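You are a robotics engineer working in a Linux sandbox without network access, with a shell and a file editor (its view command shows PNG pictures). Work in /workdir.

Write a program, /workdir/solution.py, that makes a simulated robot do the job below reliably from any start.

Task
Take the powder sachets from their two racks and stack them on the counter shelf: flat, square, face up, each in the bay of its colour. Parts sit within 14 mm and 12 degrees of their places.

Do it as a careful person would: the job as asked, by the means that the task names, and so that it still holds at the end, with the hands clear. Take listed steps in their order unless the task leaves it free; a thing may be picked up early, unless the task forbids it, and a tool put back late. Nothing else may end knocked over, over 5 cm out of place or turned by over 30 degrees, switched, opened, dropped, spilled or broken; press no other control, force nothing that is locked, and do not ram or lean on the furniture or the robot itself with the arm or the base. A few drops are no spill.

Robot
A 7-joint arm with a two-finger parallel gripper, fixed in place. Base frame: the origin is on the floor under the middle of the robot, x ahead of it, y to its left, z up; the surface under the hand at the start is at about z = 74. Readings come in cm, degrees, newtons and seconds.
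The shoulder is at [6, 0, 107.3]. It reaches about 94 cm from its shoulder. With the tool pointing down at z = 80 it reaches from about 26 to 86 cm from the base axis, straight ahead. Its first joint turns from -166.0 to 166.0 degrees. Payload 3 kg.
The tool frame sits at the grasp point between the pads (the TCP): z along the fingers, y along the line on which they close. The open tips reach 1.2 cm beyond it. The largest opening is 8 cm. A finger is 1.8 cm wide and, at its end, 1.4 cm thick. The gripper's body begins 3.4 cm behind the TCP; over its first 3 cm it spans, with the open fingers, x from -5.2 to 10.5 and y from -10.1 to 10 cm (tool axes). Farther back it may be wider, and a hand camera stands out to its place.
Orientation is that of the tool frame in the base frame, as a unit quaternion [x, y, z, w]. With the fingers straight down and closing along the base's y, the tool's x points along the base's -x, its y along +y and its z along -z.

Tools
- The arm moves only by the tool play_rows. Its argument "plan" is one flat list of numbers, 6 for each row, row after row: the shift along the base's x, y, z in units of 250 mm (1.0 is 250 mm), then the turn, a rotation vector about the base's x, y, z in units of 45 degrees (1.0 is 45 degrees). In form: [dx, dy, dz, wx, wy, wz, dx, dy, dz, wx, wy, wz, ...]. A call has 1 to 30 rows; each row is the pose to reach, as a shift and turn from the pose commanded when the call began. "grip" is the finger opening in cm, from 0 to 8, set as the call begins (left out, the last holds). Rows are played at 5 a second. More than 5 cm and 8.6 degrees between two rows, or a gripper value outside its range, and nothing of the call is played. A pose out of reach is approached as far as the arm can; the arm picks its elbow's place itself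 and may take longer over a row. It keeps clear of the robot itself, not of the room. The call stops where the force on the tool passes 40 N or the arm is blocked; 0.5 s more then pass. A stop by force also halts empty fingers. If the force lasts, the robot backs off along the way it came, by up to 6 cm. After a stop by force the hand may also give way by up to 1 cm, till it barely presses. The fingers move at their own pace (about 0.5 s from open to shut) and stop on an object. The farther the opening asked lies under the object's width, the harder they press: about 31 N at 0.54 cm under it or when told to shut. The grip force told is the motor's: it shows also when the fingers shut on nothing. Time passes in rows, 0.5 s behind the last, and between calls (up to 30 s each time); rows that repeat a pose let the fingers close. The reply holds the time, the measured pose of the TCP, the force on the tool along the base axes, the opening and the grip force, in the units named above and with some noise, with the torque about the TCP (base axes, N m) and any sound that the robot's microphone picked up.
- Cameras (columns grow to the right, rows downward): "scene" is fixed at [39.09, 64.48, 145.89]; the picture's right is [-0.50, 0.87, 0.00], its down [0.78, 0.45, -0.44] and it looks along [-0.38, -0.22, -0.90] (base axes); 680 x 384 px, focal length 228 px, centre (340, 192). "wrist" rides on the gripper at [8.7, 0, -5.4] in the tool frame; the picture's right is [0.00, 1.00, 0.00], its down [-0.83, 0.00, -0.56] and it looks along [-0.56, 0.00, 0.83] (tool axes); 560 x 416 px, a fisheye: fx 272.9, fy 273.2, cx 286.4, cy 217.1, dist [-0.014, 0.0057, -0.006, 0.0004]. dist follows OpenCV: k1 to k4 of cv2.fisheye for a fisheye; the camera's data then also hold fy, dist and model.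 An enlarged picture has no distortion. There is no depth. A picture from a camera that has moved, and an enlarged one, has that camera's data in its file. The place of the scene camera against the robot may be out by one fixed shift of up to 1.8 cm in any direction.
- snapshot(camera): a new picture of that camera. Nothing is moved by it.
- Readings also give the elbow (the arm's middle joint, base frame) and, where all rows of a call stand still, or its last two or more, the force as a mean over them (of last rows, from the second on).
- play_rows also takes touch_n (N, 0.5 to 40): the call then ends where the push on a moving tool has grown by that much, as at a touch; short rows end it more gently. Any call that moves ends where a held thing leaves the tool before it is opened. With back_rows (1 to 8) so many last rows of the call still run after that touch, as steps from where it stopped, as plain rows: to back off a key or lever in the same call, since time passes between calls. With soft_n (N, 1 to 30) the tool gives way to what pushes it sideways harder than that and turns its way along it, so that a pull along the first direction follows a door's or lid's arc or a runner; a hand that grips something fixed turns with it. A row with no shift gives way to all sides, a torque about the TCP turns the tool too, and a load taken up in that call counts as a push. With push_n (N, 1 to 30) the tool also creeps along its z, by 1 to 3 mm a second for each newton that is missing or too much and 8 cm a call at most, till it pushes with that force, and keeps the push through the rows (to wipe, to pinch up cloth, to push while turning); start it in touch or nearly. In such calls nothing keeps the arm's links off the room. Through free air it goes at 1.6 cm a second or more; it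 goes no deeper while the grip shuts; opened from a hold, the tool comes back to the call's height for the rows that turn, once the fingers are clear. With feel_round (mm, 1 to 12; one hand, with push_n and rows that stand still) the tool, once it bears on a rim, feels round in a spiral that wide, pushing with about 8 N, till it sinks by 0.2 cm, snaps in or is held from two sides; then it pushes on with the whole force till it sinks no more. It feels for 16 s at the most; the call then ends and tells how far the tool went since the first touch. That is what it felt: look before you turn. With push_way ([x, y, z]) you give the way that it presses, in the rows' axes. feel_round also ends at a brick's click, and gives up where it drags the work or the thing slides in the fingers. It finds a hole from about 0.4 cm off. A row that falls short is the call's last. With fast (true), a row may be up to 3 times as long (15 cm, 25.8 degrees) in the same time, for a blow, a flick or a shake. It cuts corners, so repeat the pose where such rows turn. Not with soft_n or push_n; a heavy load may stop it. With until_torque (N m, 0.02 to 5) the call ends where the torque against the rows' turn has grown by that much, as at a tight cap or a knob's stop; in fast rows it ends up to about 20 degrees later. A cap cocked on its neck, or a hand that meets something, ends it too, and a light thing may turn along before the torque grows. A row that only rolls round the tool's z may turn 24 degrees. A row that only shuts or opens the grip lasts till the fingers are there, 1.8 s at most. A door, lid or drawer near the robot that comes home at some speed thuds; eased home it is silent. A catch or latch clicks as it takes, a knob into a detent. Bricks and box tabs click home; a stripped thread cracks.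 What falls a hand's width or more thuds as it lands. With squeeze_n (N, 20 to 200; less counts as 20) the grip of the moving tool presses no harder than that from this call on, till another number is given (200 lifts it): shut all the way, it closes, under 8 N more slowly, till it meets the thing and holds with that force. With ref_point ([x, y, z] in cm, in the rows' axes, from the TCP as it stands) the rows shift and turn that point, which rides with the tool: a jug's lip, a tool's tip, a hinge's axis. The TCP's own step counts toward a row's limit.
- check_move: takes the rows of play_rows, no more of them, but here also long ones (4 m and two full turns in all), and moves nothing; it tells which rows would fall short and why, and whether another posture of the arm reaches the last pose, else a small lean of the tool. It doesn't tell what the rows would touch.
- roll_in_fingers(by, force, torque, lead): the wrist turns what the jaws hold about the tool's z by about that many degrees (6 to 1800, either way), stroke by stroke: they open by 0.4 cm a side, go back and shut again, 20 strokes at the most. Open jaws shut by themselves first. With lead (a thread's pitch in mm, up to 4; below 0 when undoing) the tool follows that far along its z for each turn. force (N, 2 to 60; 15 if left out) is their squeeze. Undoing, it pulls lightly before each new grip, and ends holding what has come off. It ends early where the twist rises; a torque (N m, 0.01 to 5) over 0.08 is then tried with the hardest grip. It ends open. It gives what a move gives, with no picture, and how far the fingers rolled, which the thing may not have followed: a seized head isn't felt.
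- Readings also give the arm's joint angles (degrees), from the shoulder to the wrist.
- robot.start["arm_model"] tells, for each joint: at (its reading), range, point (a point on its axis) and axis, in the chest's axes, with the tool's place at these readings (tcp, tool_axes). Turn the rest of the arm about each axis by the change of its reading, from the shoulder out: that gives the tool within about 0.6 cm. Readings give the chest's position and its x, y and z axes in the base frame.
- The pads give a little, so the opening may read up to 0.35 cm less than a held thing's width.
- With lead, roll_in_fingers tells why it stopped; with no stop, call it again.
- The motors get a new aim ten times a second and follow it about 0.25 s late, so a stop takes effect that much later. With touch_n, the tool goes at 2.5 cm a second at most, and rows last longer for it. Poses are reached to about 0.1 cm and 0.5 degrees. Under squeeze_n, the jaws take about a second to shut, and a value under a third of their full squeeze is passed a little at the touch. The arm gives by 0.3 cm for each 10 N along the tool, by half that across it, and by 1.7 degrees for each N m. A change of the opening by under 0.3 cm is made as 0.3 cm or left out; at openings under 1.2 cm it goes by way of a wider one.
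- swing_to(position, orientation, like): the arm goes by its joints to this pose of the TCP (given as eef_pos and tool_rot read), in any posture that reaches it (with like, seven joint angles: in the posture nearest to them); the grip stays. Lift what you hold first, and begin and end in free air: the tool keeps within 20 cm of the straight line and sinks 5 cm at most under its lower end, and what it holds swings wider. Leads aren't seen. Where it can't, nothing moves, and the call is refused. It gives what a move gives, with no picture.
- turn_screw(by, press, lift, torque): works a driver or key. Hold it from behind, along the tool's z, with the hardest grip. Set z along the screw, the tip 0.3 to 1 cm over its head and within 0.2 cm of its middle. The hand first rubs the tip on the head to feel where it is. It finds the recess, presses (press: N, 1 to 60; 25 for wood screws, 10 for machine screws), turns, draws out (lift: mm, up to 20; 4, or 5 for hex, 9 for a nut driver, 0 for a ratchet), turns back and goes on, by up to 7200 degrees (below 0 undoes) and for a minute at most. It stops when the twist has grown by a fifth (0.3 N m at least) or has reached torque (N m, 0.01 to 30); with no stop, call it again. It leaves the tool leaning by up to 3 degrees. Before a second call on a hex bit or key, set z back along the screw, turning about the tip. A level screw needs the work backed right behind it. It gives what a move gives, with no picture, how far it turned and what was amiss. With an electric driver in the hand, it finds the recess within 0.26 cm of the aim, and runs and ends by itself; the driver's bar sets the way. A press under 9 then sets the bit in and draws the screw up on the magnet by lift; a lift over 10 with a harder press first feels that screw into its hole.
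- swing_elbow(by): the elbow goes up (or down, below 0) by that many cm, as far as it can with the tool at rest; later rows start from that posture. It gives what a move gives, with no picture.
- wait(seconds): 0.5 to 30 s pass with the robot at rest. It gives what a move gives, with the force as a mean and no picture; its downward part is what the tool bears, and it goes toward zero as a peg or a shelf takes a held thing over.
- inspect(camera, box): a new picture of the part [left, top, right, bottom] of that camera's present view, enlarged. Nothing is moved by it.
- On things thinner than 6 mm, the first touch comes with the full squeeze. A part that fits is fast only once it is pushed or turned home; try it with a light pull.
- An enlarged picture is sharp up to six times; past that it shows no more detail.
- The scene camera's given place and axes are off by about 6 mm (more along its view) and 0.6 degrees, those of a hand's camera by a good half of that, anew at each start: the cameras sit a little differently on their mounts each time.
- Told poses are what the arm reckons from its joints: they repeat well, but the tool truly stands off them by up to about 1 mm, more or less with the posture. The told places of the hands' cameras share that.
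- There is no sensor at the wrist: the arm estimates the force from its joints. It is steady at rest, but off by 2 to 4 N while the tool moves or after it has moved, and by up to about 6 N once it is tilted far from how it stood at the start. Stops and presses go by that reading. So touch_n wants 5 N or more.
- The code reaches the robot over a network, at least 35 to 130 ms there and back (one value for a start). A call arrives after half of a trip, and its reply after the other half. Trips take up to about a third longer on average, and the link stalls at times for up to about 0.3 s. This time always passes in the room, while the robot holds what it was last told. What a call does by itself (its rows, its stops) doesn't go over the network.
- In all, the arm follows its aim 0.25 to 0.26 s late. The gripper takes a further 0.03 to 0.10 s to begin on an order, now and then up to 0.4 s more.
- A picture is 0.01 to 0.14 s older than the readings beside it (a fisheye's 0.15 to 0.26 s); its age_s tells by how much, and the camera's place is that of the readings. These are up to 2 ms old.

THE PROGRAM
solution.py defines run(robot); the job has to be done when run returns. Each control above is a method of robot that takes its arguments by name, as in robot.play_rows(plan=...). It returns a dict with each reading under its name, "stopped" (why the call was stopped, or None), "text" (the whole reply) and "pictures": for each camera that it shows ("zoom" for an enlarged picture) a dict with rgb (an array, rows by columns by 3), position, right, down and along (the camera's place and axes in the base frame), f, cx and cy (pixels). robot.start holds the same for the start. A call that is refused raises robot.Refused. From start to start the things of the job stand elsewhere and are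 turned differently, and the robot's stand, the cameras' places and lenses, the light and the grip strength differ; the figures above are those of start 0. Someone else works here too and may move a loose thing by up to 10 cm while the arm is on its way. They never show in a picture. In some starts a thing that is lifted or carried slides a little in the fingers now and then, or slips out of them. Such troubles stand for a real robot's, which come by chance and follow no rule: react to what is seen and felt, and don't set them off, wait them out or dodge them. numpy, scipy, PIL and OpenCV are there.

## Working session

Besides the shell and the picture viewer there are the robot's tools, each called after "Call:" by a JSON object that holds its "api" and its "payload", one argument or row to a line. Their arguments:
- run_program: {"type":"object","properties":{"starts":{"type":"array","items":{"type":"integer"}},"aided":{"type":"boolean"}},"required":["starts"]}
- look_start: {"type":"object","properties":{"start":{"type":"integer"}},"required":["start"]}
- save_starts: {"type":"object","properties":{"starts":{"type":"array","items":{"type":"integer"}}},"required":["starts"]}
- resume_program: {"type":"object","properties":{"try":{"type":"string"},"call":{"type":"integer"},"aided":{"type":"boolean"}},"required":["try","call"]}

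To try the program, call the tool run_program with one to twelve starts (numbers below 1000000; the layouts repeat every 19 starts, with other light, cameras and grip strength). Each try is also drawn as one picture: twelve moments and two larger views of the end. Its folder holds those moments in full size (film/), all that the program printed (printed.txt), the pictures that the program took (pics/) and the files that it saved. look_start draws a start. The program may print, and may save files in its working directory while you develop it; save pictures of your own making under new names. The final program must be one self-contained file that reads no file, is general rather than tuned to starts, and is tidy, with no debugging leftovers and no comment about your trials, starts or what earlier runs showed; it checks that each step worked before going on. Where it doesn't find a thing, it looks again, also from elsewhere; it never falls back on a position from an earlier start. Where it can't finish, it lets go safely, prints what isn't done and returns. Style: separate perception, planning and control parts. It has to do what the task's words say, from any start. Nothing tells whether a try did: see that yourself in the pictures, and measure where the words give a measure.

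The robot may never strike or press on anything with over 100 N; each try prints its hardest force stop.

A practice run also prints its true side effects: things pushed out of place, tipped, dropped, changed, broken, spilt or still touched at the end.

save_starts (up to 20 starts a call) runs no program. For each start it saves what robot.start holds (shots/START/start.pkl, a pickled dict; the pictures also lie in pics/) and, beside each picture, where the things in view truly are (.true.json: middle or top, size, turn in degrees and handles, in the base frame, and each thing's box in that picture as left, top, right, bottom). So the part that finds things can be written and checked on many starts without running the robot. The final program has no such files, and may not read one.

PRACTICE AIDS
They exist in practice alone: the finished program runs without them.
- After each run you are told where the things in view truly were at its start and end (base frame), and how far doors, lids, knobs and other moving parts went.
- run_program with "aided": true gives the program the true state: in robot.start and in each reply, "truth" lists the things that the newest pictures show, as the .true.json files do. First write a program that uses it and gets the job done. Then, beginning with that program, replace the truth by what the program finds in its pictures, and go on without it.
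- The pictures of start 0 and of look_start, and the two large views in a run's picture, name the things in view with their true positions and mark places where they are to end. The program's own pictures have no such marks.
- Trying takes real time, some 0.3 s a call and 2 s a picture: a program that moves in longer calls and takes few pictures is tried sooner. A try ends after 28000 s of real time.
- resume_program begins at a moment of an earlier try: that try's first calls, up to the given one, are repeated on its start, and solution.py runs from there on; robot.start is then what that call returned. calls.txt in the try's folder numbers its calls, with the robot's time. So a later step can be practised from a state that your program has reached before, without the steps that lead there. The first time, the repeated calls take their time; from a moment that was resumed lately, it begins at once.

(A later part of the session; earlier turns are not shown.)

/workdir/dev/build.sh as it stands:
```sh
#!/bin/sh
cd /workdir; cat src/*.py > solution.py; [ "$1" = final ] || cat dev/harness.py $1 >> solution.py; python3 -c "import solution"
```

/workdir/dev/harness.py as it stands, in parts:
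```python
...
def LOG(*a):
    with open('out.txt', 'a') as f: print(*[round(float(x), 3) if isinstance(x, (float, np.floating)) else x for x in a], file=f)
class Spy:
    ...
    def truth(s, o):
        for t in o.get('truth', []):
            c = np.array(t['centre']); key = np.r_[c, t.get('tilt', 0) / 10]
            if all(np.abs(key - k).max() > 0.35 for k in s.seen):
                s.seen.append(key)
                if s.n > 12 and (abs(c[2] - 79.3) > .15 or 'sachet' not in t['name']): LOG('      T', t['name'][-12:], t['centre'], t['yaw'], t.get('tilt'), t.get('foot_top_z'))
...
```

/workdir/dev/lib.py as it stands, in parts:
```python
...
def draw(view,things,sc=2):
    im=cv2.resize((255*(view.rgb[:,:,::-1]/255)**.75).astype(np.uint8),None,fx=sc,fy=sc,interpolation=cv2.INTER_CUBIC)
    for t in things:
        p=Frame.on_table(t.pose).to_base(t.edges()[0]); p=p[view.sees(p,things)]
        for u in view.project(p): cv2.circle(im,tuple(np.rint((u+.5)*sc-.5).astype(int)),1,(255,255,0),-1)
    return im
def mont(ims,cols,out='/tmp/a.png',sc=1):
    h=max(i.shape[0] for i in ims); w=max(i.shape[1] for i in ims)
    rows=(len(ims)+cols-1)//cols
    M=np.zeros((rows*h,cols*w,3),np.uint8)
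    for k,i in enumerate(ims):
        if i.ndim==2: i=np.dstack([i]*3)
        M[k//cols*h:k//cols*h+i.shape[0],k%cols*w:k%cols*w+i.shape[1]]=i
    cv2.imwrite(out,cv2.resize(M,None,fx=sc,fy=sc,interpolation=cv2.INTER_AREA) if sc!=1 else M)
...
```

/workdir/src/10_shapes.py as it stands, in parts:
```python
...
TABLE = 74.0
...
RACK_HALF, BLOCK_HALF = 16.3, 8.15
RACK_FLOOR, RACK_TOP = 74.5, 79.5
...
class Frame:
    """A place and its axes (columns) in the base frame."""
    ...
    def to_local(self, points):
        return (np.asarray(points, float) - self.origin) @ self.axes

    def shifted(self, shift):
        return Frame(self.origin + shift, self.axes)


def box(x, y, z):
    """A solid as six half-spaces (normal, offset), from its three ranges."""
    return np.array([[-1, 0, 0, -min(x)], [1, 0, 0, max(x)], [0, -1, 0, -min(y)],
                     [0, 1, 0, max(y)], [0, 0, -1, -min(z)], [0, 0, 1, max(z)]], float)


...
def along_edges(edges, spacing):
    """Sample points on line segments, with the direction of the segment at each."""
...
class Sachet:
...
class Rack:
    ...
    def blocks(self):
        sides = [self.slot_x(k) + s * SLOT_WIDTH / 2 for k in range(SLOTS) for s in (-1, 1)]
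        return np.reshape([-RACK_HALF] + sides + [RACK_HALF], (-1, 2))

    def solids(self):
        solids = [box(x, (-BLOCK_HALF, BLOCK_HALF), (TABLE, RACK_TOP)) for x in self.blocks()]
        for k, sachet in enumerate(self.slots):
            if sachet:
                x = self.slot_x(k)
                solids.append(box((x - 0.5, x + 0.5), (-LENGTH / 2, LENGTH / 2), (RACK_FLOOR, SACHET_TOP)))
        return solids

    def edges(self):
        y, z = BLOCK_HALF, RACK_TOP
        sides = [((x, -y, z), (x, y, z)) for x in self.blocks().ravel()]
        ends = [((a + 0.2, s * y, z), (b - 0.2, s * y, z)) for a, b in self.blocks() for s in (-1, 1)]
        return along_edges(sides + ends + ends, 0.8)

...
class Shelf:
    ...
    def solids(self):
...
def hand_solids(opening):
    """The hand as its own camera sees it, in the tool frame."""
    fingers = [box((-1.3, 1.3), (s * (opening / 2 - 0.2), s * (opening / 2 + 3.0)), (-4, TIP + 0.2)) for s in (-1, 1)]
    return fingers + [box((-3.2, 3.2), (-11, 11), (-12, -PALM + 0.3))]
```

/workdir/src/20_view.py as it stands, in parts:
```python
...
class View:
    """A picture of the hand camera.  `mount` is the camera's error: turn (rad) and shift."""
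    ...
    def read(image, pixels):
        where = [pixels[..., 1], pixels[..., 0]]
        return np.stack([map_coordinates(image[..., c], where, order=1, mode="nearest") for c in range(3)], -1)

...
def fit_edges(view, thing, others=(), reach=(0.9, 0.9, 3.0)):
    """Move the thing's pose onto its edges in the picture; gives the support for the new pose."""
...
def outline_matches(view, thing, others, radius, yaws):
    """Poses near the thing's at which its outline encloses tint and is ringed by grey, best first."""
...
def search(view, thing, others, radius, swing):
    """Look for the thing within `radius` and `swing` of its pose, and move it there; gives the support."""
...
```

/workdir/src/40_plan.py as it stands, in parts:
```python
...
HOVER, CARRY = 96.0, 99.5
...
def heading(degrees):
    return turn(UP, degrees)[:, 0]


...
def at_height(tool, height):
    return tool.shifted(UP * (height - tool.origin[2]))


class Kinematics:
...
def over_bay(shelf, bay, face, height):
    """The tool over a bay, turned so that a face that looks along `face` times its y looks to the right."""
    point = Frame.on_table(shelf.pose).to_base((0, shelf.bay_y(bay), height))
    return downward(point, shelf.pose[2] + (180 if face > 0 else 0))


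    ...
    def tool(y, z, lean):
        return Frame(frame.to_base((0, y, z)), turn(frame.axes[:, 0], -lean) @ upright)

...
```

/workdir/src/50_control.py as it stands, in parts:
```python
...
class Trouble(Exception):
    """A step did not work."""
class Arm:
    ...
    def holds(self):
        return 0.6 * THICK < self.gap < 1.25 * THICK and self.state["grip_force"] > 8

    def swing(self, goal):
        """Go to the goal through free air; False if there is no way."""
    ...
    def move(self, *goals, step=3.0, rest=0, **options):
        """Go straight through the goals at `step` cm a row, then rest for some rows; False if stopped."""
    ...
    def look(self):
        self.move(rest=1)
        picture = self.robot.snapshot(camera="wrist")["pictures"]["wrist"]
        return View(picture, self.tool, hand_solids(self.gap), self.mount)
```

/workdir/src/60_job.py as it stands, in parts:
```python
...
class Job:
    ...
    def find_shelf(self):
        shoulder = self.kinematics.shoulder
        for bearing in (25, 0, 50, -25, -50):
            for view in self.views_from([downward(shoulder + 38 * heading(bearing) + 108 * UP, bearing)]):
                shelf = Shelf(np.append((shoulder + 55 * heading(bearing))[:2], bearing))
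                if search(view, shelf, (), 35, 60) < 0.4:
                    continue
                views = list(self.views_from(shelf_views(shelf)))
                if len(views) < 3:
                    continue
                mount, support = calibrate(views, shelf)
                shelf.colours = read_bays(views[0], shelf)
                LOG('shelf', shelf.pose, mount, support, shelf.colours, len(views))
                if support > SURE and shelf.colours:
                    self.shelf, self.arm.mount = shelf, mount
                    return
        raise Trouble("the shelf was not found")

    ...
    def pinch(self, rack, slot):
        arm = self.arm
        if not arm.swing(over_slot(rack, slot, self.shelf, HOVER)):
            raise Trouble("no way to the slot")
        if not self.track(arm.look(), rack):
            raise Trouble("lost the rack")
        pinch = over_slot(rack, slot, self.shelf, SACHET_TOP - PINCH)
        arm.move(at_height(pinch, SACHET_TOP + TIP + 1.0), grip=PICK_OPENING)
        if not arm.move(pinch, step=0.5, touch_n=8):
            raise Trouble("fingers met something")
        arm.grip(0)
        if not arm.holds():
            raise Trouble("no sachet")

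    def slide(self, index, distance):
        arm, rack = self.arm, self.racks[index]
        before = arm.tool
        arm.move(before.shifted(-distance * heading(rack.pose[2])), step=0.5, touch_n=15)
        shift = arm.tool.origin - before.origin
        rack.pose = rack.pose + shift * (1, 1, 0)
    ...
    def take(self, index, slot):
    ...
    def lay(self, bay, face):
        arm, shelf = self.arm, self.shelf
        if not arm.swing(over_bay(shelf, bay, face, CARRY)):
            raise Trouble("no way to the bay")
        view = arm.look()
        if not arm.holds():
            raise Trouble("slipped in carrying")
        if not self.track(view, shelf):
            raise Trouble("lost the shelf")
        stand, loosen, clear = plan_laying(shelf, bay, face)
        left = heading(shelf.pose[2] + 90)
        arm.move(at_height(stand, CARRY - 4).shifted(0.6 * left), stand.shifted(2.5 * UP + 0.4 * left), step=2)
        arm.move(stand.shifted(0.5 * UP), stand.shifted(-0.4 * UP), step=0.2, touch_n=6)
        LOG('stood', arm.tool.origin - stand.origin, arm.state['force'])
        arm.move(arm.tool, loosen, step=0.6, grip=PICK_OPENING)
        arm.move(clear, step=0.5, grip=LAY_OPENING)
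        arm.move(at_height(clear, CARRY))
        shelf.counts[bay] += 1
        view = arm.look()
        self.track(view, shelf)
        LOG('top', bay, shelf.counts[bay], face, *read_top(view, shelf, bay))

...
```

```bash
cd /workdir; cut -c1-210 runs/008_start7/out.txt | sed -n '1,75p'; echo ...; cut -c1-230 runs/008_start7/out.txt | tail -42
```

```text
   #1 swing 2.2 [40.47, 15.98, 108.0] F [0.4, 0.7, 1.8] g 7.99 0.0 q [24, -30, 1, 147, 0, 63, 0] 
   #3 pic
   #4 swing 5.5 [44.02, -0.08, 108.02] F [0.0, 0.5, 0.9] g 7.99 0.0 q [0, -30, 0, 147, 0, 63, 0] 
   #6 pic
   #7 swing 9.7 [50.23, 32.18, 104.0] F [0.3, 1.0, 1.6] g 7.99 0.1 q [30, 6, 6, 114, -2, 68, -7] 
   #9 pic
   #10 swing 14.3 [49.51, 37.2, 102.06] F [-0.5, 0.4, 0.7] g 7.99 0.0 q [36, 7, 5, 117, -1, 56, 87] 
   #12 pic
   #13 swing 20.3 [55.16, 31.49, 102.08] F [1.1, 1.1, 1.7] g 7.99 0.0 q [31, 9, 2, 115, 0, 56, -102] 
   #15 pic
   #16 swing 23.9 [52.32, 34.35, 96.96] F [0.8, 0.6, 3.0] g 7.99 0.1 q [31, 12, 6, 119, -2, 49, -187] 
   #18 pic
shelf [52.21 35.   54.28] [ 0.    0.1  -0.13 -2.13  0.15 -0.38] 0.348 None 4
   #19 swing 30.5 [30.39, 29.11, 107.95] F [-1.2, 0.0, 1.5] g 7.99 0.0 q [48, -30, 2, 147, 1, 63, 0] 
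   #21 pic
   #22 swing 34.2 [45.97, 37.25, 103.96] F [-0.2, 0.5, 1.1] g 7.99 0.0 q [44, 6, -1, 114, 0, 68, -2] 
   #24 pic
   #25 swing 38.0 [45.12, 42.17, 101.98] F [-0.6, 1.5, 1.9] g 7.99 0.0 q [49, 8, -2, 117, 0, 55, 92] 
   #27 pic
   #28 swing 44.0 [50.84, 36.54, 101.97] F [-0.1, 1.7, 1.6] g 7.99 0.1 q [37, 8, 2, 116, 0, 56, -96] 
   #30 pic
   #31 swing 47.7 [47.95, 39.4, 96.96] F [0.5, -0.4, 0.3] g 7.99 0.0 q [40, 12, 3, 120, -1, 49, -181] 
   #33 pic
shelf [47.79 39.5  45.24] [-0.    0.01 -0.    0.   -0.13 -0.4 ] 0.702 ['orange', 'purple', 'green'] 4
   #34 swing 52.5 [27.87, 59.21, 100.97] F [0.2, 1.6, 1.1] g 7.99 0.0 q [70, 18, 0, 104, 0, 58, -66] 
   #36 pic
rack [27.22 63.87 35.06] 0.766
   #37 swing 55.3 [17.18, 56.82, 96.0] F [0.4, 1.1, 1.6] g 7.99 0.0 q [76, 13, 3, 119, -1, 48, -45] 
   #39 pic
track Rack False [27.19 63.9  34.97] [-0.02  0.04 -0.08] 0.79
read [-1.    0.14 -1.43 -1.   -1.    0.99 -1.13 -0.62 -0.92] [0.86 0.97 0.72 0.83 1.73 1.6  1.79 1.84 1.59] [0.08 0.   0.   0.   0.01 0.16 0.   0.   0.  ]
   #40 swing 58.0 [31.54, 66.9, 95.96] F [0.9, -0.3, 1.9] g 7.99 0.1 q [68, 36, 2, 83, -1, 61, -55] 
   #42 pic
track Rack False [27.22 63.85 35.07] [ 0.03 -0.05  0.1 ] 0.79
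read [-2.    1.14 -2.43 -2.   -2.    0.99 -1.13 -1.37 -1.92] [1.65 1.91 1.47 1.67 2.53 2.3  2.58 2.61 2.32] [0.17 0.   0.   0.   0.01 0.17 0.02 0.   0.  ]
slots OpGPOgOGP
   #43 swing 62.5 [67.61, 19.79, 101.02] F [0.1, 1.3, 1.0] g 7.99 0.0 q [18, 20, 0, 101, 0, 59, 62] 
   #45 pic
rack [78.32 23.72 42.59] 0.662
   #46 swing 64.9 [69.34, 15.42, 95.99] F [-0.5, 1.1, 0.4] g 7.99 0.0 q [15, 24, -2, 102, 1, 54, 60] 
   #48 pic
track Rack False [78.17 23.87 42.42] [-0.15  0.15 -0.17] 0.64
read [ 0.    0.   -0.79  2.   -1.42 -1.69 -1.9   1.   -1.  ] [0.86 1.4  1.71 1.93 1.97 1.83 1.85 1.86 1.88] [0.13 0.04 0.   0.01 0.   0.   0.   0.   0.  ]
   #49 swing 67.5 [76.59, 25.45, 96.03] F [0.6, 1.9, 2.7] g 7.99 0.0 q [20, 43, -1, 70, 0, 66, 67] 
   #51 pic
track Rack False [79.14 22.85 42.35] [ 0.98 -1.02 -0.08] 0.6
read [ 1.   -1.   -1.79  2.   -1.42 -1.69 -2.32  2.   -2.  ] [1.54 2.22 2.51 2.88 2.58 2.47 2.7  2.75 2.75] [0.13 0.2  0.   0.01 0.   0.   0.   0.   0.  ]
slots gOPoGPGpO
== take 0 6 orange
   #52 swing 72.1 [32.9, 67.92, 95.97] F [-0.9, 0.4, 0.7] g 7.99 0.0 q [67, 39, 2, 78, -2, 63, -56] 
   #54 pic
track Rack False [27.25 63.86 35.09] [0.03 0.01 0.03] 0.8
   #55 play_ 74.4 [33.0, 67.84, 86.37] F [-0.4, 0.7, 1.7] g 2.32 0.1 q [66, 46, 3, 80, -2, 54, -56] 
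   #56 play_ 76.3 [32.96, 67.95, 82.97] F [-0.3, 0.1, 2.2] g 2.32 0.1 q [66, 50, 3, 80, -3, 51, -55] 
   #57 play_ 77.9 [32.96, 67.95, 82.98] F [-0.2, 0.1, 2.2] g 1.2 42.0 q [66, 49, 3, 80, -3, 51, -55] 
   #58 play_ 81.1 [32.97, 67.92, 99.41] F [1.8, 1.5, 0.2] g 1.2 42.1 q [66, 37, 3, 76, -2, 67, -56] 
   #60 pic
      T owder sachet [33.1, 67.8, 95.8] -145.0 90 [91.0, 100.6]
track Rack False [27.26 63.85 35.09] [ 0.01 -0.02 -0.  ] 0.63
   #61 swing 85.4 [39.25, 47.93, 99.5] F [-0.6, 0.5, 1.4] g 1.2 41.7 q [49, 11, 6, 116, -2, 53, -169] 
   #63 pic
      T owder sachet [39.4, 48.0, 95.9] -46.0 90 [91.0, 100.7]
track Shelf False [47.84 39.55 45.31] [0.06 0.05 0.07] 0.85
   #64 play_ 88.5 [40.86, 46.58, 85.58] F [0.1, 0.5, 0.4] g 1.2 42.3 q [56, 25, 0, 118, -21, 42, -153] 
   #65 play_ 92.3 [41.06, 46.24, 83.11] F [0.5, -1.2, 3.7] g 1.2 42.0 q [57, 28, -2, 118, -21, 38, -153] stopped in row 15: the force on the tool changed by as much as was ask
stood [-0.03  0.   -0.11] [0.5, -1.2, 3.7]
   #66 play_ 93.9 [40.16, 47.18, 83.21] F [0.0, 0.3, 2.8] g 2.3 0.2 q [54, 28, 2, 119, -16, 36, -157] 
   #67 play_ 95.4 [38.67, 48.58, 82.04] F [-0.3, 1.0, 3.3] g 4.2 0.0 q [48, 29, 8, 119, -7, 32, -165] 
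   #68 play_ 97.4 [38.67, 48.55, 99.53] F [0.0, 1.2, 2.4] g 4.2 0.2 q [44, 11, 13, 116, -4, 54, -167] 
   #70 pic
      T owder sachet [39.9, 47.6, 75.5] -45.0 0 [74.8, 76.2]
track Shelf False [47.82 39.55 45.25] [-0.03 -0.   -0.06] 0.86
top 0 1 1.0 0.646 [ 0.13 -0.47 -0.04] [0.88 0.   0.  ] 0.146
== take 0 4 orange
   #71 swing 101.8 [27.28, 63.89, 95.98] F [-0.3, 1.7, 0.5] g 4.2 0.1 q [68, 28, 4, 96, -2, 56, -52] 
...
== take 0 0 orange
   #90 swing 131.6 [15.82, 55.82, 95.98] F [0.2, 0.0, 2.1] g 4.17 0.1 q [78, 11, 2, 122, 0, 47, -45] 
   #92 pic
track Rack False [27.14 63.91 35.03] [-0.06  0.02 -0.13] 0.8
   #93 play_ 133.8 [15.62, 55.85, 86.27] F [0.2, 1.1, 1.2] g 2.27 0.1 q [78, 21, 3, 124, -2, 35, -44] 
   #94 play_ 135.8 [15.68, 55.87, 83.08] F [-0.7, 0.1, 2.4] g 2.27 0.0 q [77, 25, 3, 123, -2, 32, -43] 
   #95 play_ 137.4 [15.68, 55.87, 83.1] F [-0.6, 0.0, 2.4] g 1.2 42.6 q [77, 25, 3, 123, -2, 32, -43] 
   #96 play_ 140.3 [15.69, 55.86, 99.51] F [0.2, 0.1, 1.2] g 1.2 41.9 q [75, 8, 5, 120, -1, 52, -44] 
   #98 pic
      T owder sachet [15.8, 55.7, 95.7] -13.0 90 [90.9, 100.5]
track Rack False [27.16 63.86 35.07] [ 0.02 -0.04  0.04] 0.69
   #99 swing 144.9 [39.31, 48.08, 99.53] F [0.5, 0.3, 0.6] g 1.2 42.3 q [55, 11, 1, 116, 0, 53, -169] 
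   #101 pic
track Shelf False [47.81 39.57 45.23] [ 0.   -0.01  0.04] 0.84
   #102 play_ 147.9 [40.76, 46.5, 88.5] F [0.0, 0.3, 1.6] g 1.18 41.4 q [57, 22, -2, 118, -19, 44, -155] 
   #103 play_ 151.6 [41.05, 46.33, 86.41] F [-0.1, 0.7, 4.1] g 1.18 42.8 q [59, 24, -4, 118, -20, 42, -154] stopped in row 15: the force on the tool changed by as much as was ask
stood [-0.01  0.06  0.39] [-0.1, 0.7, 4.1]
   #104 play_ 153.1 [40.14, 47.12, 86.03] F [0.0, 0.4, 2.7] g 2.27 0.1 q [55, 24, 0, 119, -12, 39, -160] 
   #105 play_ 155.3 [38.29, 49.08, 83.62] F [1.1, 1.7, 1.0] g 4.17 0.0 q [51, 27, 5, 119, -4, 34, -165] 
   #106 play_ 157.0 [38.14, 49.05, 99.47] F [-0.7, 1.4, 0.9] g 4.17 0.0 q [48, 11, 9, 116, -2, 53, -167] 
   #108 pic
      T owder sachet [40.2, 47.5, 78.4] -45.0 0 [77.7, 79.1]
track Shelf False [47.82 39.57 45.21] [ 0.01 -0.   -0.02] 0.86
top 0 3 1.0 0.838 [ 0.25 -0.76 -0.08] [0.87 0.   0.  ] 0.182
== take 1 8 orange
   #109 swing 164.1 [68.81, 13.44, 96.04] F [0.4, 1.1, 1.2] g 4.17 0.1 q [13, 23, -1, 104, 0, 53, 59] 
   #111 pic
track Rack False [78.23 23.79 42.4 ] [-0.91  0.94  0.05] 0.72
   #112 play_ 166.4 [67.93, 14.34, 86.29] F [-1.0, 0.5, 2.6] g 2.27 0.0 q [14, 31, -1, 108, 1, 42, 61] 
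   #113 play_ 168.3 [67.85, 14.33, 82.9] F [-0.4, 0.6, 1.6] g 2.27 0.0 q [14, 34, -1, 108, 0, 38, 60] 
   #114 play_ 169.9 [67.85, 14.33, 82.91] F [-0.3, 0.5, 1.6] g 1.2 41.7 q [14, 34, -1, 108, 0, 38, 60] 
   #115 play_ 175.0 [59.51, 6.71, 82.96] F [0.1, 2.9, 0.0] g 1.2 42.3 q [9, 22, -2, 130, 1, 28, 54] 
   #116 play_ 176.4 [59.52, 6.71, 82.96] F [-0.6, 1.3, 0.1] g 2.3 0.1 q [9, 22, -2, 130, 1, 28, 54] 
   #117 play_ 178.0 [59.48, 6.73, 96.0] F [-1.3, 0.7, 1.7] g 2.3 0.0 q [10, 7, -2, 128, 0, 45, 54] 
   #118 swing 180.9 [80.24, 25.7, 96.04] F [0.5, 0.4, 1.6] g 2.3 0.0 q [19, 55, 1, 50, 0, 75, 67] 
   #120 pic
track Rack False [70.   16.32 43.04] [0.11 0.15 0.64] 0.67
   #121 play_ 183.3 [80.24, 25.84, 86.31] F [-0.7, 1.0, 1.2] g 2.3 0.1 q [19, 60, 0, 55, 0, 65, 67] 
   #122 play_ 185.3 [80.22, 25.84, 82.99] F [-0.2, 0.7, 1.4] g 2.3 0.0 q [19, 63, 0, 55, 0, 62, 66] 
   #123 play_ 186.8 [80.22, 25.83, 83.01] F [-0.1, 0.7, 1.5] g 1.2 42.2 q [19, 63, 0, 55, 0, 62, 66] 
   #124 play_ 188.2 [80.26, 25.86, 88.31] F [0.3, 1.0, 1.8] g 0.0 32.5 q [19, 59, 0, 55, 0, 66, 66] stopped in row 4: the held thing left the tool; the commanded pose is 
cpu 8.064
```

View /workdir/runs/008_start7/film.png

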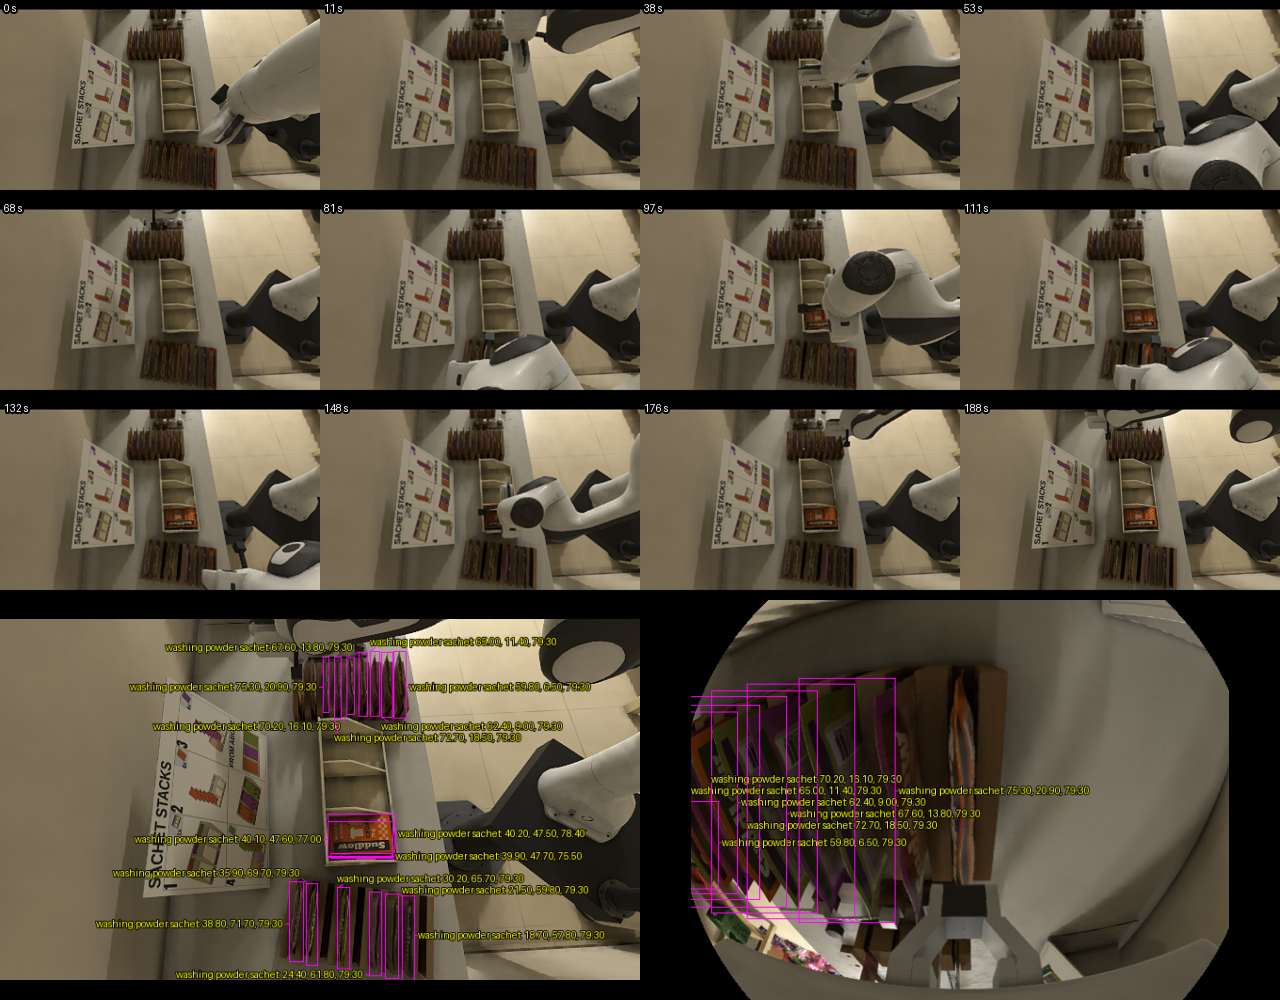

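```bash
cd /workdir; cat >> dev/lib.py <<'E'

def load(run):
    f=open(glob.glob(f'/workdir/runs/{run}*/log.pkl')[0] if '/' not in run else run,'rb'); D={}
    while True:
        try: r=pickle.load(f)
        except EOFError: break
        D[r['n']]=r
    return D
def pic(r,cam=None):
    p=r['pictures'][cam or list(r['pictures'])[0]]; return dict(p,rgb=cv2.imdecode(p['rgb'],1))
def rview(r):
    s=r['state']; v=View(pic(r),Frame(np.array(s['eef_pos']),Rotation.from_quat(s['tool_rot']).as_matrix()),hand_solids(s['finger_gap']),r['mount'])
    sh=r['shelf'] and Shelf(**r['shelf'])
    racks=[Rack(x['pose'],[y and Sachet(*y) for y in x['slots']]) for x in r['racks']]
    return v,sh,racks
def bgr(r,g=.75): return (255*(pic(r)['rgb'][:,:,::-1]/255)**g).astype(np.uint8)
E
cat > /tmp/d.py <<'E'
exec(open('/workdir/dev/lib.py').read())
D=load('008_start7'); ims=[]
for n,b in ((3,25),(6,0)):
    v,_,_=rview(D[n]); sh=Shelf(np.append(([6,0,0]+55*heading(b))[:2],b)); print(v.grey)
    print([(round(s,2),p) for s,p in outline_matches(v,sh,(),35,b+np.arange(-60,61,5.))[:4]])
    print(search(v,sh,(),35,60),sh.pose); ims.append(draw(v,[sh],1))
for n in (48,51,111,120):
    v,sh,r=rview(D[n]); print(fit_edges(v,r[1],[sh]),r[1].pose); ims.append(draw(v,[r[1],sh],1))
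mont(ims,3)
E
python3 /tmp/d.py
```

```text
[0.05 0.12]
[(0.84, array([43.85, 36.24, 45.  ])), (0.82, array([44.35, 35.74, 50.  ])), (0.81, array([43.85, 36.74, 40.  ])), (0.8, array([49.35, 36.24, 60.  ]))]
0.3401015228426396 [47.49 38.73 42.54]
[0.04 0.12]
[(0.8, array([48.5, 34.5, 45. ])), (0.8, array([48., 34., 50.])), (0.77, array([49. , 33.5, 55. ])), (0.74, array([47.5, 35. , 40. ]))]
0.39880952380952384 [52.33 34.34 44.78]
0.6385542168674698 [78.17 23.87 42.42]
0.5973451327433629 [79.14 22.85 42.35]
0.7191011235955056 [78.23 23.79 42.4 ]
0.6741573033707865 [70.   16.32 43.04]
```

View /tmp/a.png

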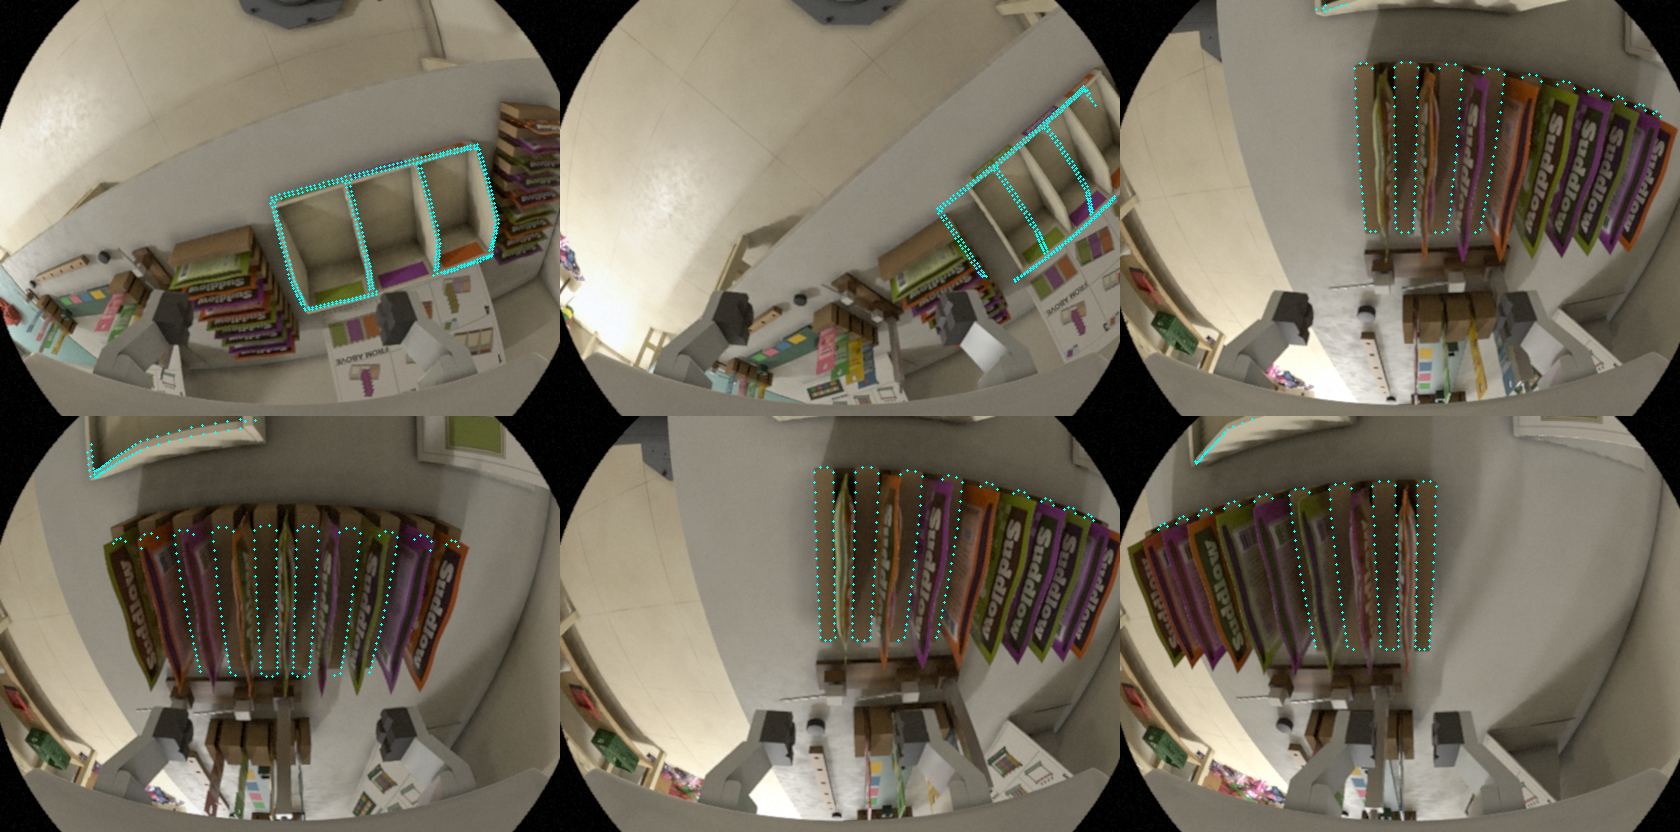

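```bash
cd /workdir; python3 - <<'E'
s=open('src/10_shapes.py').read()
s=s.replace('''        solids = [box(x, (-BLOCK_HALF, BLOCK_HALF), (TABLE, RACK_TOP)) for x in self.blocks()]
''','''        solids = [box(x, (-BLOCK_HALF, BLOCK_HALF), (TABLE, RACK_TOP)) for x in self.blocks()]
        solids.append(box((-RACK_HALF, RACK_HALF), (-BLOCK_HALF, BLOCK_HALF), (TABLE, RACK_FLOOR)))
''')
s=s.replace('''        return along_edges(sides + ends + ends, 0.8)''','''        feet = [((-RACK_HALF, s * y, TABLE), (RACK_HALF, s * y, TABLE)) for s in (-1, 1)]
        return along_edges(sides + ends + ends + feet, 0.8)''')
open('src/10_shapes.py','w').write(s)
s=open('src/60_job.py').read()
s=s.replace("if search(view, shelf, (), 35, 60) < 0.4:","if search(view, shelf, (), 35, 60) < 0.25:")
s=s.replace('''                mount, support = calibrate''','''                search(views[0], shelf, (), 8, 10)
                mount, support = calibrate''')
s=s.replace('''        if not arm.holds():
            raise Trouble("slipped in lifting")
''','''        if not arm.holds():
            LOG('!! slipped in lifting')
            arm.move(at_height(arm.tool, HOVER), grip=4)
            arm.look()
            arm.robot.snapshot(camera='scene')
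            rack.slots[slot] = sachet
            return self.take(index, slot)
''')
s=s.replace('''        if not arm.swing(over_bay(shelf, bay, face, CARRY)):
            raise Trouble("no way to the bay")
        view = arm.look()
        if not arm.holds():
            raise Trouble("slipped in carrying")
''','''        above = over_bay(shelf, bay, face, CARRY)
        if not arm.swing(above.shifted(6.5 * above.axes[:, 0])) and arm.holds():
            raise Trouble("no way to the bay")
        view = arm.look()
        if not arm.holds():
            LOG('!! slipped in carrying')
            arm.robot.snapshot(camera='scene')
            return
''')
s=s.replace("arm.move(at_height(stand, CARRY - 4)","arm.move(at_height(stand, CARRY - 3)")
open('src/60_job.py','w').write(s)
s=open('dev/harness.py').read()
s=s.replace('''            if all(np.abs(key''','''            if s.n and s.last['grip_force'] > 8 and 'sachet' in t['name'] and c[2] > 88:
                LOG('      H', s.job.arm.tool.to_local(c), t.get('tilt'), round(t['foot_top_z'][1] - t['foot_top_z'][0], 1))
            elif all(np.abs(key''')
open('dev/harness.py','w').write(s)
E
python3 /tmp/d.py; dev/build.sh
```

```text
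[0.05 0.12]
[(0.84, array([43.85, 36.24, 45.  ])), (0.82, array([44.35, 35.74, 50.  ])), (0.81, array([43.85, 36.74, 40.  ])), (0.8, array([49.35, 36.24, 60.  ]))]
0.3401015228426396 [47.49 38.73 42.54]
[0.04 0.12]
[(0.8, array([48.5, 34.5, 45. ])), (0.8, array([48., 34., 50.])), (0.77, array([49. , 33.5, 55. ])), (0.74, array([47.5, 35. , 40. ]))]
0.39880952380952384 [52.33 34.34 44.78]
0.6842105263157895 [78.26 23.78 42.48]
0.5037593984962406 [79.06 22.96 42.74]
0.7474226804123711 [78.24 23.79 42.41]
0.6513761467889908 [70.02 16.3  42.97]
```

Call:
{"api": "run_program", "payload": {
  "starts": [0,1,2,3,5,7],
  "aided": true
}}

```text
start 0: the program ran to its end; ended at 640 s after 409 calls; force stops 0; side effects: none; picture: runs/009_start0/film.png
truly, at the start (base frame, cm): washing powder sachet middle [22.4, 51.4, 79.3], turned 135.0 degrees; washing powder sachet middle [24.9, 53.8, 79.3], turned 135.0 degrees; washing powder sachet middle [27.4, 56.3, 79.3], turned 135.0 degrees; washing powder sachet middle [30.0, 58.7, 79.3], turned 135.0 degrees; washing powder sachet middle [32.5, 61.1, 79.3], turned 135.0 degrees; washing powder sachet middle [35.0, 63.6, 79.3], turned 135.0 degrees; washing powder sachet middle [37.5, 66.0, 79.3], turned 135.0 degrees; washing powder sachet middle [40.0, 68.4, 79.3], turned 135.0 degrees; washing powder sachet middle [42.5, 70.9, 79.3], turned 135.0 degrees; washing powder sachet middle [62.6, 5.5, 79.3], turned 0.0 degrees; washing powder sachet middle [65.3, 7.8, 79.3], turned 0.0 degrees; washing powder sachet middle [67.9, 10.1, 79.3], turned 0.0 degrees; washing powder sachet middle [70.6, 12.4, 79.3], turned 0.0 degrees; washing powder sachet middle [73.2, 14.7, 79.3], turned 0.0 degrees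; washing powder sachet middle [75.9, 16.9, 79.3], turned 0.0 degrees; washing powder sachet middle [78.5, 19.2, 79.3], turned 0.0 degrees
truly, at the end (base frame, cm): washing powder sachet middle [39.7, 40.3, 78.4], turned -44.0 degrees; washing powder sachet middle [48.4, 31.9, 78.4], turned -44.0 degrees; washing powder sachet middle [56.5, 23.3, 82.8], turned -44.0 degrees; washing powder sachet middle [39.5, 40.9, 82.7], turned -45.0 degrees; washing powder sachet middle [48.4, 31.8, 82.7], turned -46.0 degrees; washing powder sachet middle [39.7, 40.6, 81.3], turned -45.0 degrees; washing powder sachet middle [55.7, 24.4, 81.3], turned -45.0 degrees; washing powder sachet middle [48.5, 31.9, 81.3], turned -45.0 degrees; washing powder sachet middle [57.1, 24.0, 79.9], turned -46.0 degrees; washing powder sachet middle [49.0, 32.4, 79.8], turned -45.0 degrees; washing powder sachet middle [39.3, 41.9, 79.8], turned -45.0 degrees; counter shelf middle [47.9, 32.3, 79.5], turned -45.0 degrees; slotted sachet rack middle [73.4, 14.8, 76.7], turned -50.0 degrees; leaflet middle [73.1, 56.6, 87.3], turned -42.0 degrees; square post middle [89.6, 4.0, 85.4], turned -45.0 degrees; display hook middle [83.6, -2.0, 77.3], turned -45.0 degrees

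start 1: the program ran to its end; ended at 607 s after 381 calls; force stops 0; side effects: none; picture: runs/009_start1/film.png
truly, at the start (base frame, cm): washing powder sachet middle [0.5, 47.7, 79.3], turned -45.0 degrees; washing powder sachet middle [2.9, 50.3, 79.3], turned -45.0 degrees; washing powder sachet middle [5.3, 52.8, 79.3], turned -45.0 degrees; washing powder sachet middle [7.7, 55.3, 79.3], turned -45.0 degrees; washing powder sachet middle [10.1, 57.8, 79.3], turned -45.0 degrees; washing powder sachet middle [12.6, 60.4, 79.3], turned -45.0 degrees; washing powder sachet middle [15.0, 62.9, 79.3], turned -45.0 degrees; washing powder sachet middle [17.4, 65.4, 79.3], turned -45.0 degrees; washing powder sachet middle [19.8, 67.9, 79.3], turned -45.0 degrees; washing powder sachet middle [53.3, 12.8, 79.3], turned 0.0 degrees; washing powder sachet middle [55.6, 15.4, 79.3], turned 0.0 degrees; washing powder sachet middle [57.9, 18.0, 79.3], turned 0.0 degrees; washing powder sachet middle [60.3, 20.6, 79.3], turned 0.0 degrees; washing powder sachet middle [62.6, 23.2, 79.3], turned 0.0 degrees; washing powder sachet middle [64.9, 25.8, 79.3], turned 0.0 degrees; washing powder sachet middle [67.3, 28.4, 79.3], turned 0.0 degrees
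truly, at the end (base frame, cm): washing powder sachet middle [25.7, 47.1, 78.4], turned -45.0 degrees; washing powder sachet middle [34.3, 38.8, 78.4], turned -45.0 degrees; washing powder sachet middle [42.6, 30.5, 78.4], turned -46.0 degrees; washing powder sachet middle [34.2, 38.8, 77.0], turned -45.0 degrees; washing powder sachet middle [33.9, 38.9, 75.5], turned -45.0 degrees; washing powder sachet middle [42.6, 30.2, 82.8], turned -45.0 degrees; washing powder sachet middle [25.7, 47.4, 82.7], turned -45.0 degrees; washing powder sachet middle [34.3, 38.9, 82.7], turned -45.0 degrees; washing powder sachet middle [25.3, 47.5, 81.3], turned -44.0 degrees; washing powder sachet middle [42.8, 30.5, 81.3], turned -45.0 degrees; washing powder sachet middle [34.2, 39.1, 81.3], turned -44.0 degrees; washing powder sachet middle [42.9, 30.8, 79.9], turned -46.0 degrees; washing powder sachet middle [34.5, 39.3, 79.8], turned -45.0 degrees; washing powder sachet middle [26.3, 47.8, 79.8], turned -45.0 degrees; counter shelf middle [33.7, 39.4, 79.5], turned -45.0 degrees; slotted sachet rack middle [62.5, 23.1, 76.7], turned -42.0 degrees

start 2: the program ran to its end; ended at 635 s after 418 calls; force stops 0; side effects: none; picture: runs/009_start2/film.png
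truly, at the start (base frame, cm): washing powder sachet middle [14.2, 49.4, 79.3], turned -45.0 degrees; washing powder sachet middle [17.1, 51.4, 79.3], turned -45.0 degrees; washing powder sachet middle [20.0, 53.4, 79.3], turned -45.0 degrees; washing powder sachet middle [22.8, 55.4, 79.3], turned -45.0 degrees; washing powder sachet middle [25.7, 57.4, 79.3], turned -45.0 degrees; washing powder sachet middle [28.6, 59.4, 79.3], turned -45.0 degrees; washing powder sachet middle [31.4, 61.4, 79.3], turned -45.0 degrees; washing powder sachet middle [34.3, 63.4, 79.3], turned -45.0 degrees; washing powder sachet middle [37.2, 65.4, 79.3], turned -45.0 degrees; washing powder sachet middle [64.4, 0.6, 79.3], turned 0.0 degrees; washing powder sachet middle [66.7, 3.3, 79.3], turned 0.0 degrees; washing powder sachet middle [68.9, 5.9, 79.3], turned 0.0 degrees; washing powder sachet middle [71.2, 8.6, 79.3], turned 0.0 degrees; washing powder sachet middle [73.5, 11.3, 79.3], turned 0.0 degrees; washing powder sachet middle [75.7, 13.9, 79.3], turned 0.0 degrees; washing powder sachet middle [78.0, 16.6, 79.3], turned 0.0 degrees
truly, at the end (base frame, cm): washing powder sachet middle [39.7, 40.4, 78.4], turned -45.0 degrees; washing powder sachet middle [48.5, 31.9, 78.4], turned -45.0 degrees; washing powder sachet middle [48.3, 31.7, 77.0], turned -45.0 degrees; washing powder sachet middle [48.0, 31.9, 75.5], turned -45.0 degrees; washing powder sachet middle [56.4, 23.8, 82.8], turned -45.0 degrees; washing powder sachet middle [39.6, 40.8, 82.7], turned -45.0 degrees; washing powder sachet middle [48.3, 32.0, 82.7], turned -45.0 degrees; washing powder sachet middle [39.7, 40.3, 81.3], turned -45.0 degrees; washing powder sachet middle [56.8, 23.6,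 81.3], turned -46.0 degrees; washing powder sachet middle [48.4, 32.0, 81.3], turned -45.0 degrees; washing powder sachet middle [56.2, 24.8, 79.9], turned -46.0 degrees; washing powder sachet middle [48.5, 32.1, 79.8], turned -45.0 degrees; washing powder sachet middle [39.0, 41.7, 79.8], turned -45.0 degrees; counter shelf middle [47.9, 32.3, 79.5], turned -45.0 degrees; slotted sachet rack middle [73.5, 11.2, 76.7], turned -41.0 degrees; leaflet middle [69.8, 58.3, 87.3], turned -50.0 degrees

start 3: the program ran to its end; ended at 597 s after 384 calls; force stops 0; side effects: none; picture: runs/009_start3/film.png
truly, at the start (base frame, cm): washing powder sachet middle [4.7, 50.7, 79.3], turned 135.0 degrees; washing powder sachet middle [6.4, 53.7, 79.3], turned 135.0 degrees; washing powder sachet middle [8.2, 56.7, 79.3], turned 135.0 degrees; washing powder sachet middle [9.9, 59.8, 79.3], turned 135.0 degrees; washing powder sachet middle [11.7, 62.8, 79.3], turned 135.0 degrees; washing powder sachet middle [13.4, 65.9, 79.3], turned 135.0 degrees; washing powder sachet middle [15.1, 68.9, 79.3], turned 135.0 degrees; washing powder sachet middle [16.9, 71.9, 79.3], turned 135.0 degrees; washing powder sachet middle [18.6, 75.0, 79.3], turned 135.0 degrees; washing powder sachet middle [48.8, 3.2, 79.3], turned 135.0 degrees; washing powder sachet middle [51.1, 5.8, 79.3], turned 135.0 degrees; washing powder sachet middle [53.4, 8.4, 79.3], turned 135.0 degrees; washing powder sachet middle [55.7, 11.0, 79.3], turned 135.0 degrees; washing powder sachet middle [58.1, 13.6, 79.3], turned 135.0 degrees; washing powder sachet middle [60.4, 16.2, 79.3], turned 135.0 degrees; washing powder sachet middle [62.7, 18.8, 79.3], turned 135.0 degrees
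truly, at the end (base frame, cm): washing powder sachet middle [25.6, 47.4, 78.4], turned -45.0 degrees; washing powder sachet middle [34.2, 38.9, 78.4], turned -45.0 degrees; washing powder sachet middle [34.0, 39.1, 75.5], turned -45.0 degrees; washing powder sachet middle [42.4, 30.5, 82.8], turned -45.0 degrees; washing powder sachet middle [25.7, 47.6, 82.7], turned -43.0 degrees; washing powder sachet middle [34.3, 38.9, 82.7], turned -45.0 degrees; washing powder sachet middle [24.6, 48.5, 81.3], turned -46.0 degrees; washing powder sachet middle [41.8, 31.6, 81.3], turned -45.0 degrees; washing powder sachet middle [34.2, 39.2, 81.3], turned -45.0 degrees; washing powder sachet middle [43.1, 30.9, 79.9], turned -46.0 degrees; washing powder sachet middle [34.3, 39.1, 79.8], turned -46.0 degrees; washing powder sachet middle [25.8, 48.4, 79.8], turned -46.0 degrees; counter shelf middle [33.7, 39.4, 79.5], turned -45.0 degrees; slotted sachet rack middle [58.1, 13.6, 76.7], turned -42.0 degrees; leaflet middle [59.9, 57.4, 87.3], turned -34.0 degrees; square post middle [75.4, 11.1, 85.4], turned -45.0 degrees

start 5: the program ran to its end; ended at 678 s after 423 calls; force stops 0; side effects: none; picture: runs/009_start5/film.png
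truly, at the start (base frame, cm): washing powder sachet middle [20.2, 61.3, 79.3], turned 0.0 degrees; washing powder sachet middle [22.5, 63.9, 79.3], turned 0.0 degrees; washing powder sachet middle [24.9, 66.5, 79.3], turned 0.0 degrees; washing powder sachet middle [27.3, 69.0, 79.3], turned 0.0 degrees; washing powder sachet middle [29.7, 71.6, 79.3], turned 0.0 degrees; washing powder sachet middle [32.1, 74.1, 79.3], turned 0.0 degrees; washing powder sachet middle [34.5, 76.7, 79.3], turned 0.0 degrees; washing powder sachet middle [36.9, 79.3, 79.3], turned 0.0 degrees; washing powder sachet middle [39.3, 81.8, 79.3], turned 0.0 degrees; washing powder sachet middle [58.9, 13.1, 79.3], turned 0.0 degrees; washing powder sachet middle [61.2, 15.7, 79.3], turned 0.0 degrees; washing powder sachet middle [63.6, 18.3, 79.3], turned 0.0 degrees; washing powder sachet middle [65.9, 20.9, 79.3], turned 0.0 degrees; washing powder sachet middle [68.2, 23.5, 79.3], turned 0.0 degrees; washing powder sachet middle [70.6, 26.1, 79.3], turned 0.0 degrees; washing powder sachet middle [72.9, 28.7, 79.3], turned 0.0 degrees
truly, at the end (base frame, cm): washing powder sachet middle [39.3, 55.3, 78.4], turned -45.0 degrees; washing powder sachet middle [48.5, 46.0, 78.4], turned -45.0 degrees; washing powder sachet middle [56.8, 37.7, 75.5], turned -45.0 degrees; washing powder sachet middle [48.3, 46.3, 75.5], turned -45.0 degrees; washing powder sachet middle [56.7, 37.8, 82.8], turned -46.0 degrees; washing powder sachet middle [40.1, 54.6, 82.8], turned -45.0 degrees; washing powder sachet middle [48.3, 46.1, 82.7], turned -45.0 degrees; washing powder sachet middle [39.6, 54.7, 81.3], turned -45.0 degrees; washing powder sachet middle [57.1, 37.8, 81.3], turned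 -45.0 degrees; washing powder sachet middle [48.6, 46.2, 81.3], turned -45.0 degrees; washing powder sachet middle [57.3, 38.3, 79.9], turned -45.0 degrees; washing powder sachet middle [49.0, 46.5, 79.8], turned -45.0 degrees; washing powder sachet middle [39.7, 55.4, 79.9], turned -45.0 degrees; counter shelf middle [47.9, 46.5, 79.5], turned -45.0 degrees; slotted sachet rack middle [68.3, 23.5, 76.7], turned -42.0 degrees; square post middle [89.6, 18.2, 85.4], turned -45.0 degrees

start 7: the program ran to its end; ended at 632 s after 405 calls; force stops 0; side effects: none; picture: runs/009_start7/film.png
truly, at the start (base frame, cm): washing powder sachet middle [15.8, 55.8, 79.3], turned 0.0 degrees; washing powder sachet middle [18.7, 57.8, 79.3], turned 0.0 degrees; washing powder sachet middle [21.5, 59.8, 79.3], turned 0.0 degrees; washing powder sachet middle [24.4, 61.8, 79.3], turned 0.0 degrees; washing powder sachet middle [27.3, 63.8, 79.3], turned 0.0 degrees; washing powder sachet middle [30.2, 65.7, 79.3], turned 0.0 degrees; washing powder sachet middle [33.0, 67.7, 79.3], turned 0.0 degrees; washing powder sachet middle [35.9, 69.7, 79.3], turned 0.0 degrees; washing powder sachet middle [38.8, 71.7, 79.3], turned 0.0 degrees; washing powder sachet middle [68.1, 14.2, 79.3], turned 0.0 degrees; washing powder sachet middle [70.7, 16.5, 79.3], turned 0.0 degrees; washing powder sachet middle [73.3, 18.9, 79.3], turned 0.0 degrees; washing powder sachet middle [75.9, 21.2, 79.3], turned 0.0 degrees; washing powder sachet middle [78.5, 23.6, 79.3], turned 0.0 degrees; washing powder sachet middle [81.1, 25.9, 79.3], turned 0.0 degrees; washing powder sachet middle [83.7, 28.3, 79.3], turned 0.0 degrees
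truly, at the end (base frame, cm): washing powder sachet middle [48.4, 38.9, 78.4], turned -45.0 degrees; washing powder sachet middle [56.9, 30.4, 78.4], turned -44.0 degrees; washing powder sachet middle [48.6, 39.0, 77.0], turned -45.0 degrees; washing powder sachet middle [56.8, 30.2, 77.0], turned -45.0 degrees; washing powder sachet middle [39.9, 47.7, 75.5], turned -45.0 degrees; washing powder sachet middle [48.4, 39.3, 75.5], turned -45.0 degrees; washing powder sachet middle [56.8, 30.4, 82.8], turned -45.0 degrees; washing powder sachet middle [40.1, 47.6, 82.8], turned -45.0 degrees; washing powder sachet middle [48.5, 39.1, 82.8], turned -45.0 degrees; washing powder sachet middle [39.6, 47.4, 81.3], turned -45.0 degrees; washing powder sachet middle [56.9, 30.8, 81.3], turned -46.0 degrees; washing powder sachet middle [48.6, 39.1, 81.3], turned -45.0 degrees; washing powder sachet middle [57.4, 30.9, 79.9], turned -45.0 degrees; washing powder sachet middle [48.7, 39.4, 79.9], turned -46.0 degrees; washing powder sachet middle [40.5, 47.9, 79.9], turned -45.0 degrees; counter shelf middle [47.9, 39.4, 79.5], turned -45.0 degrees
```

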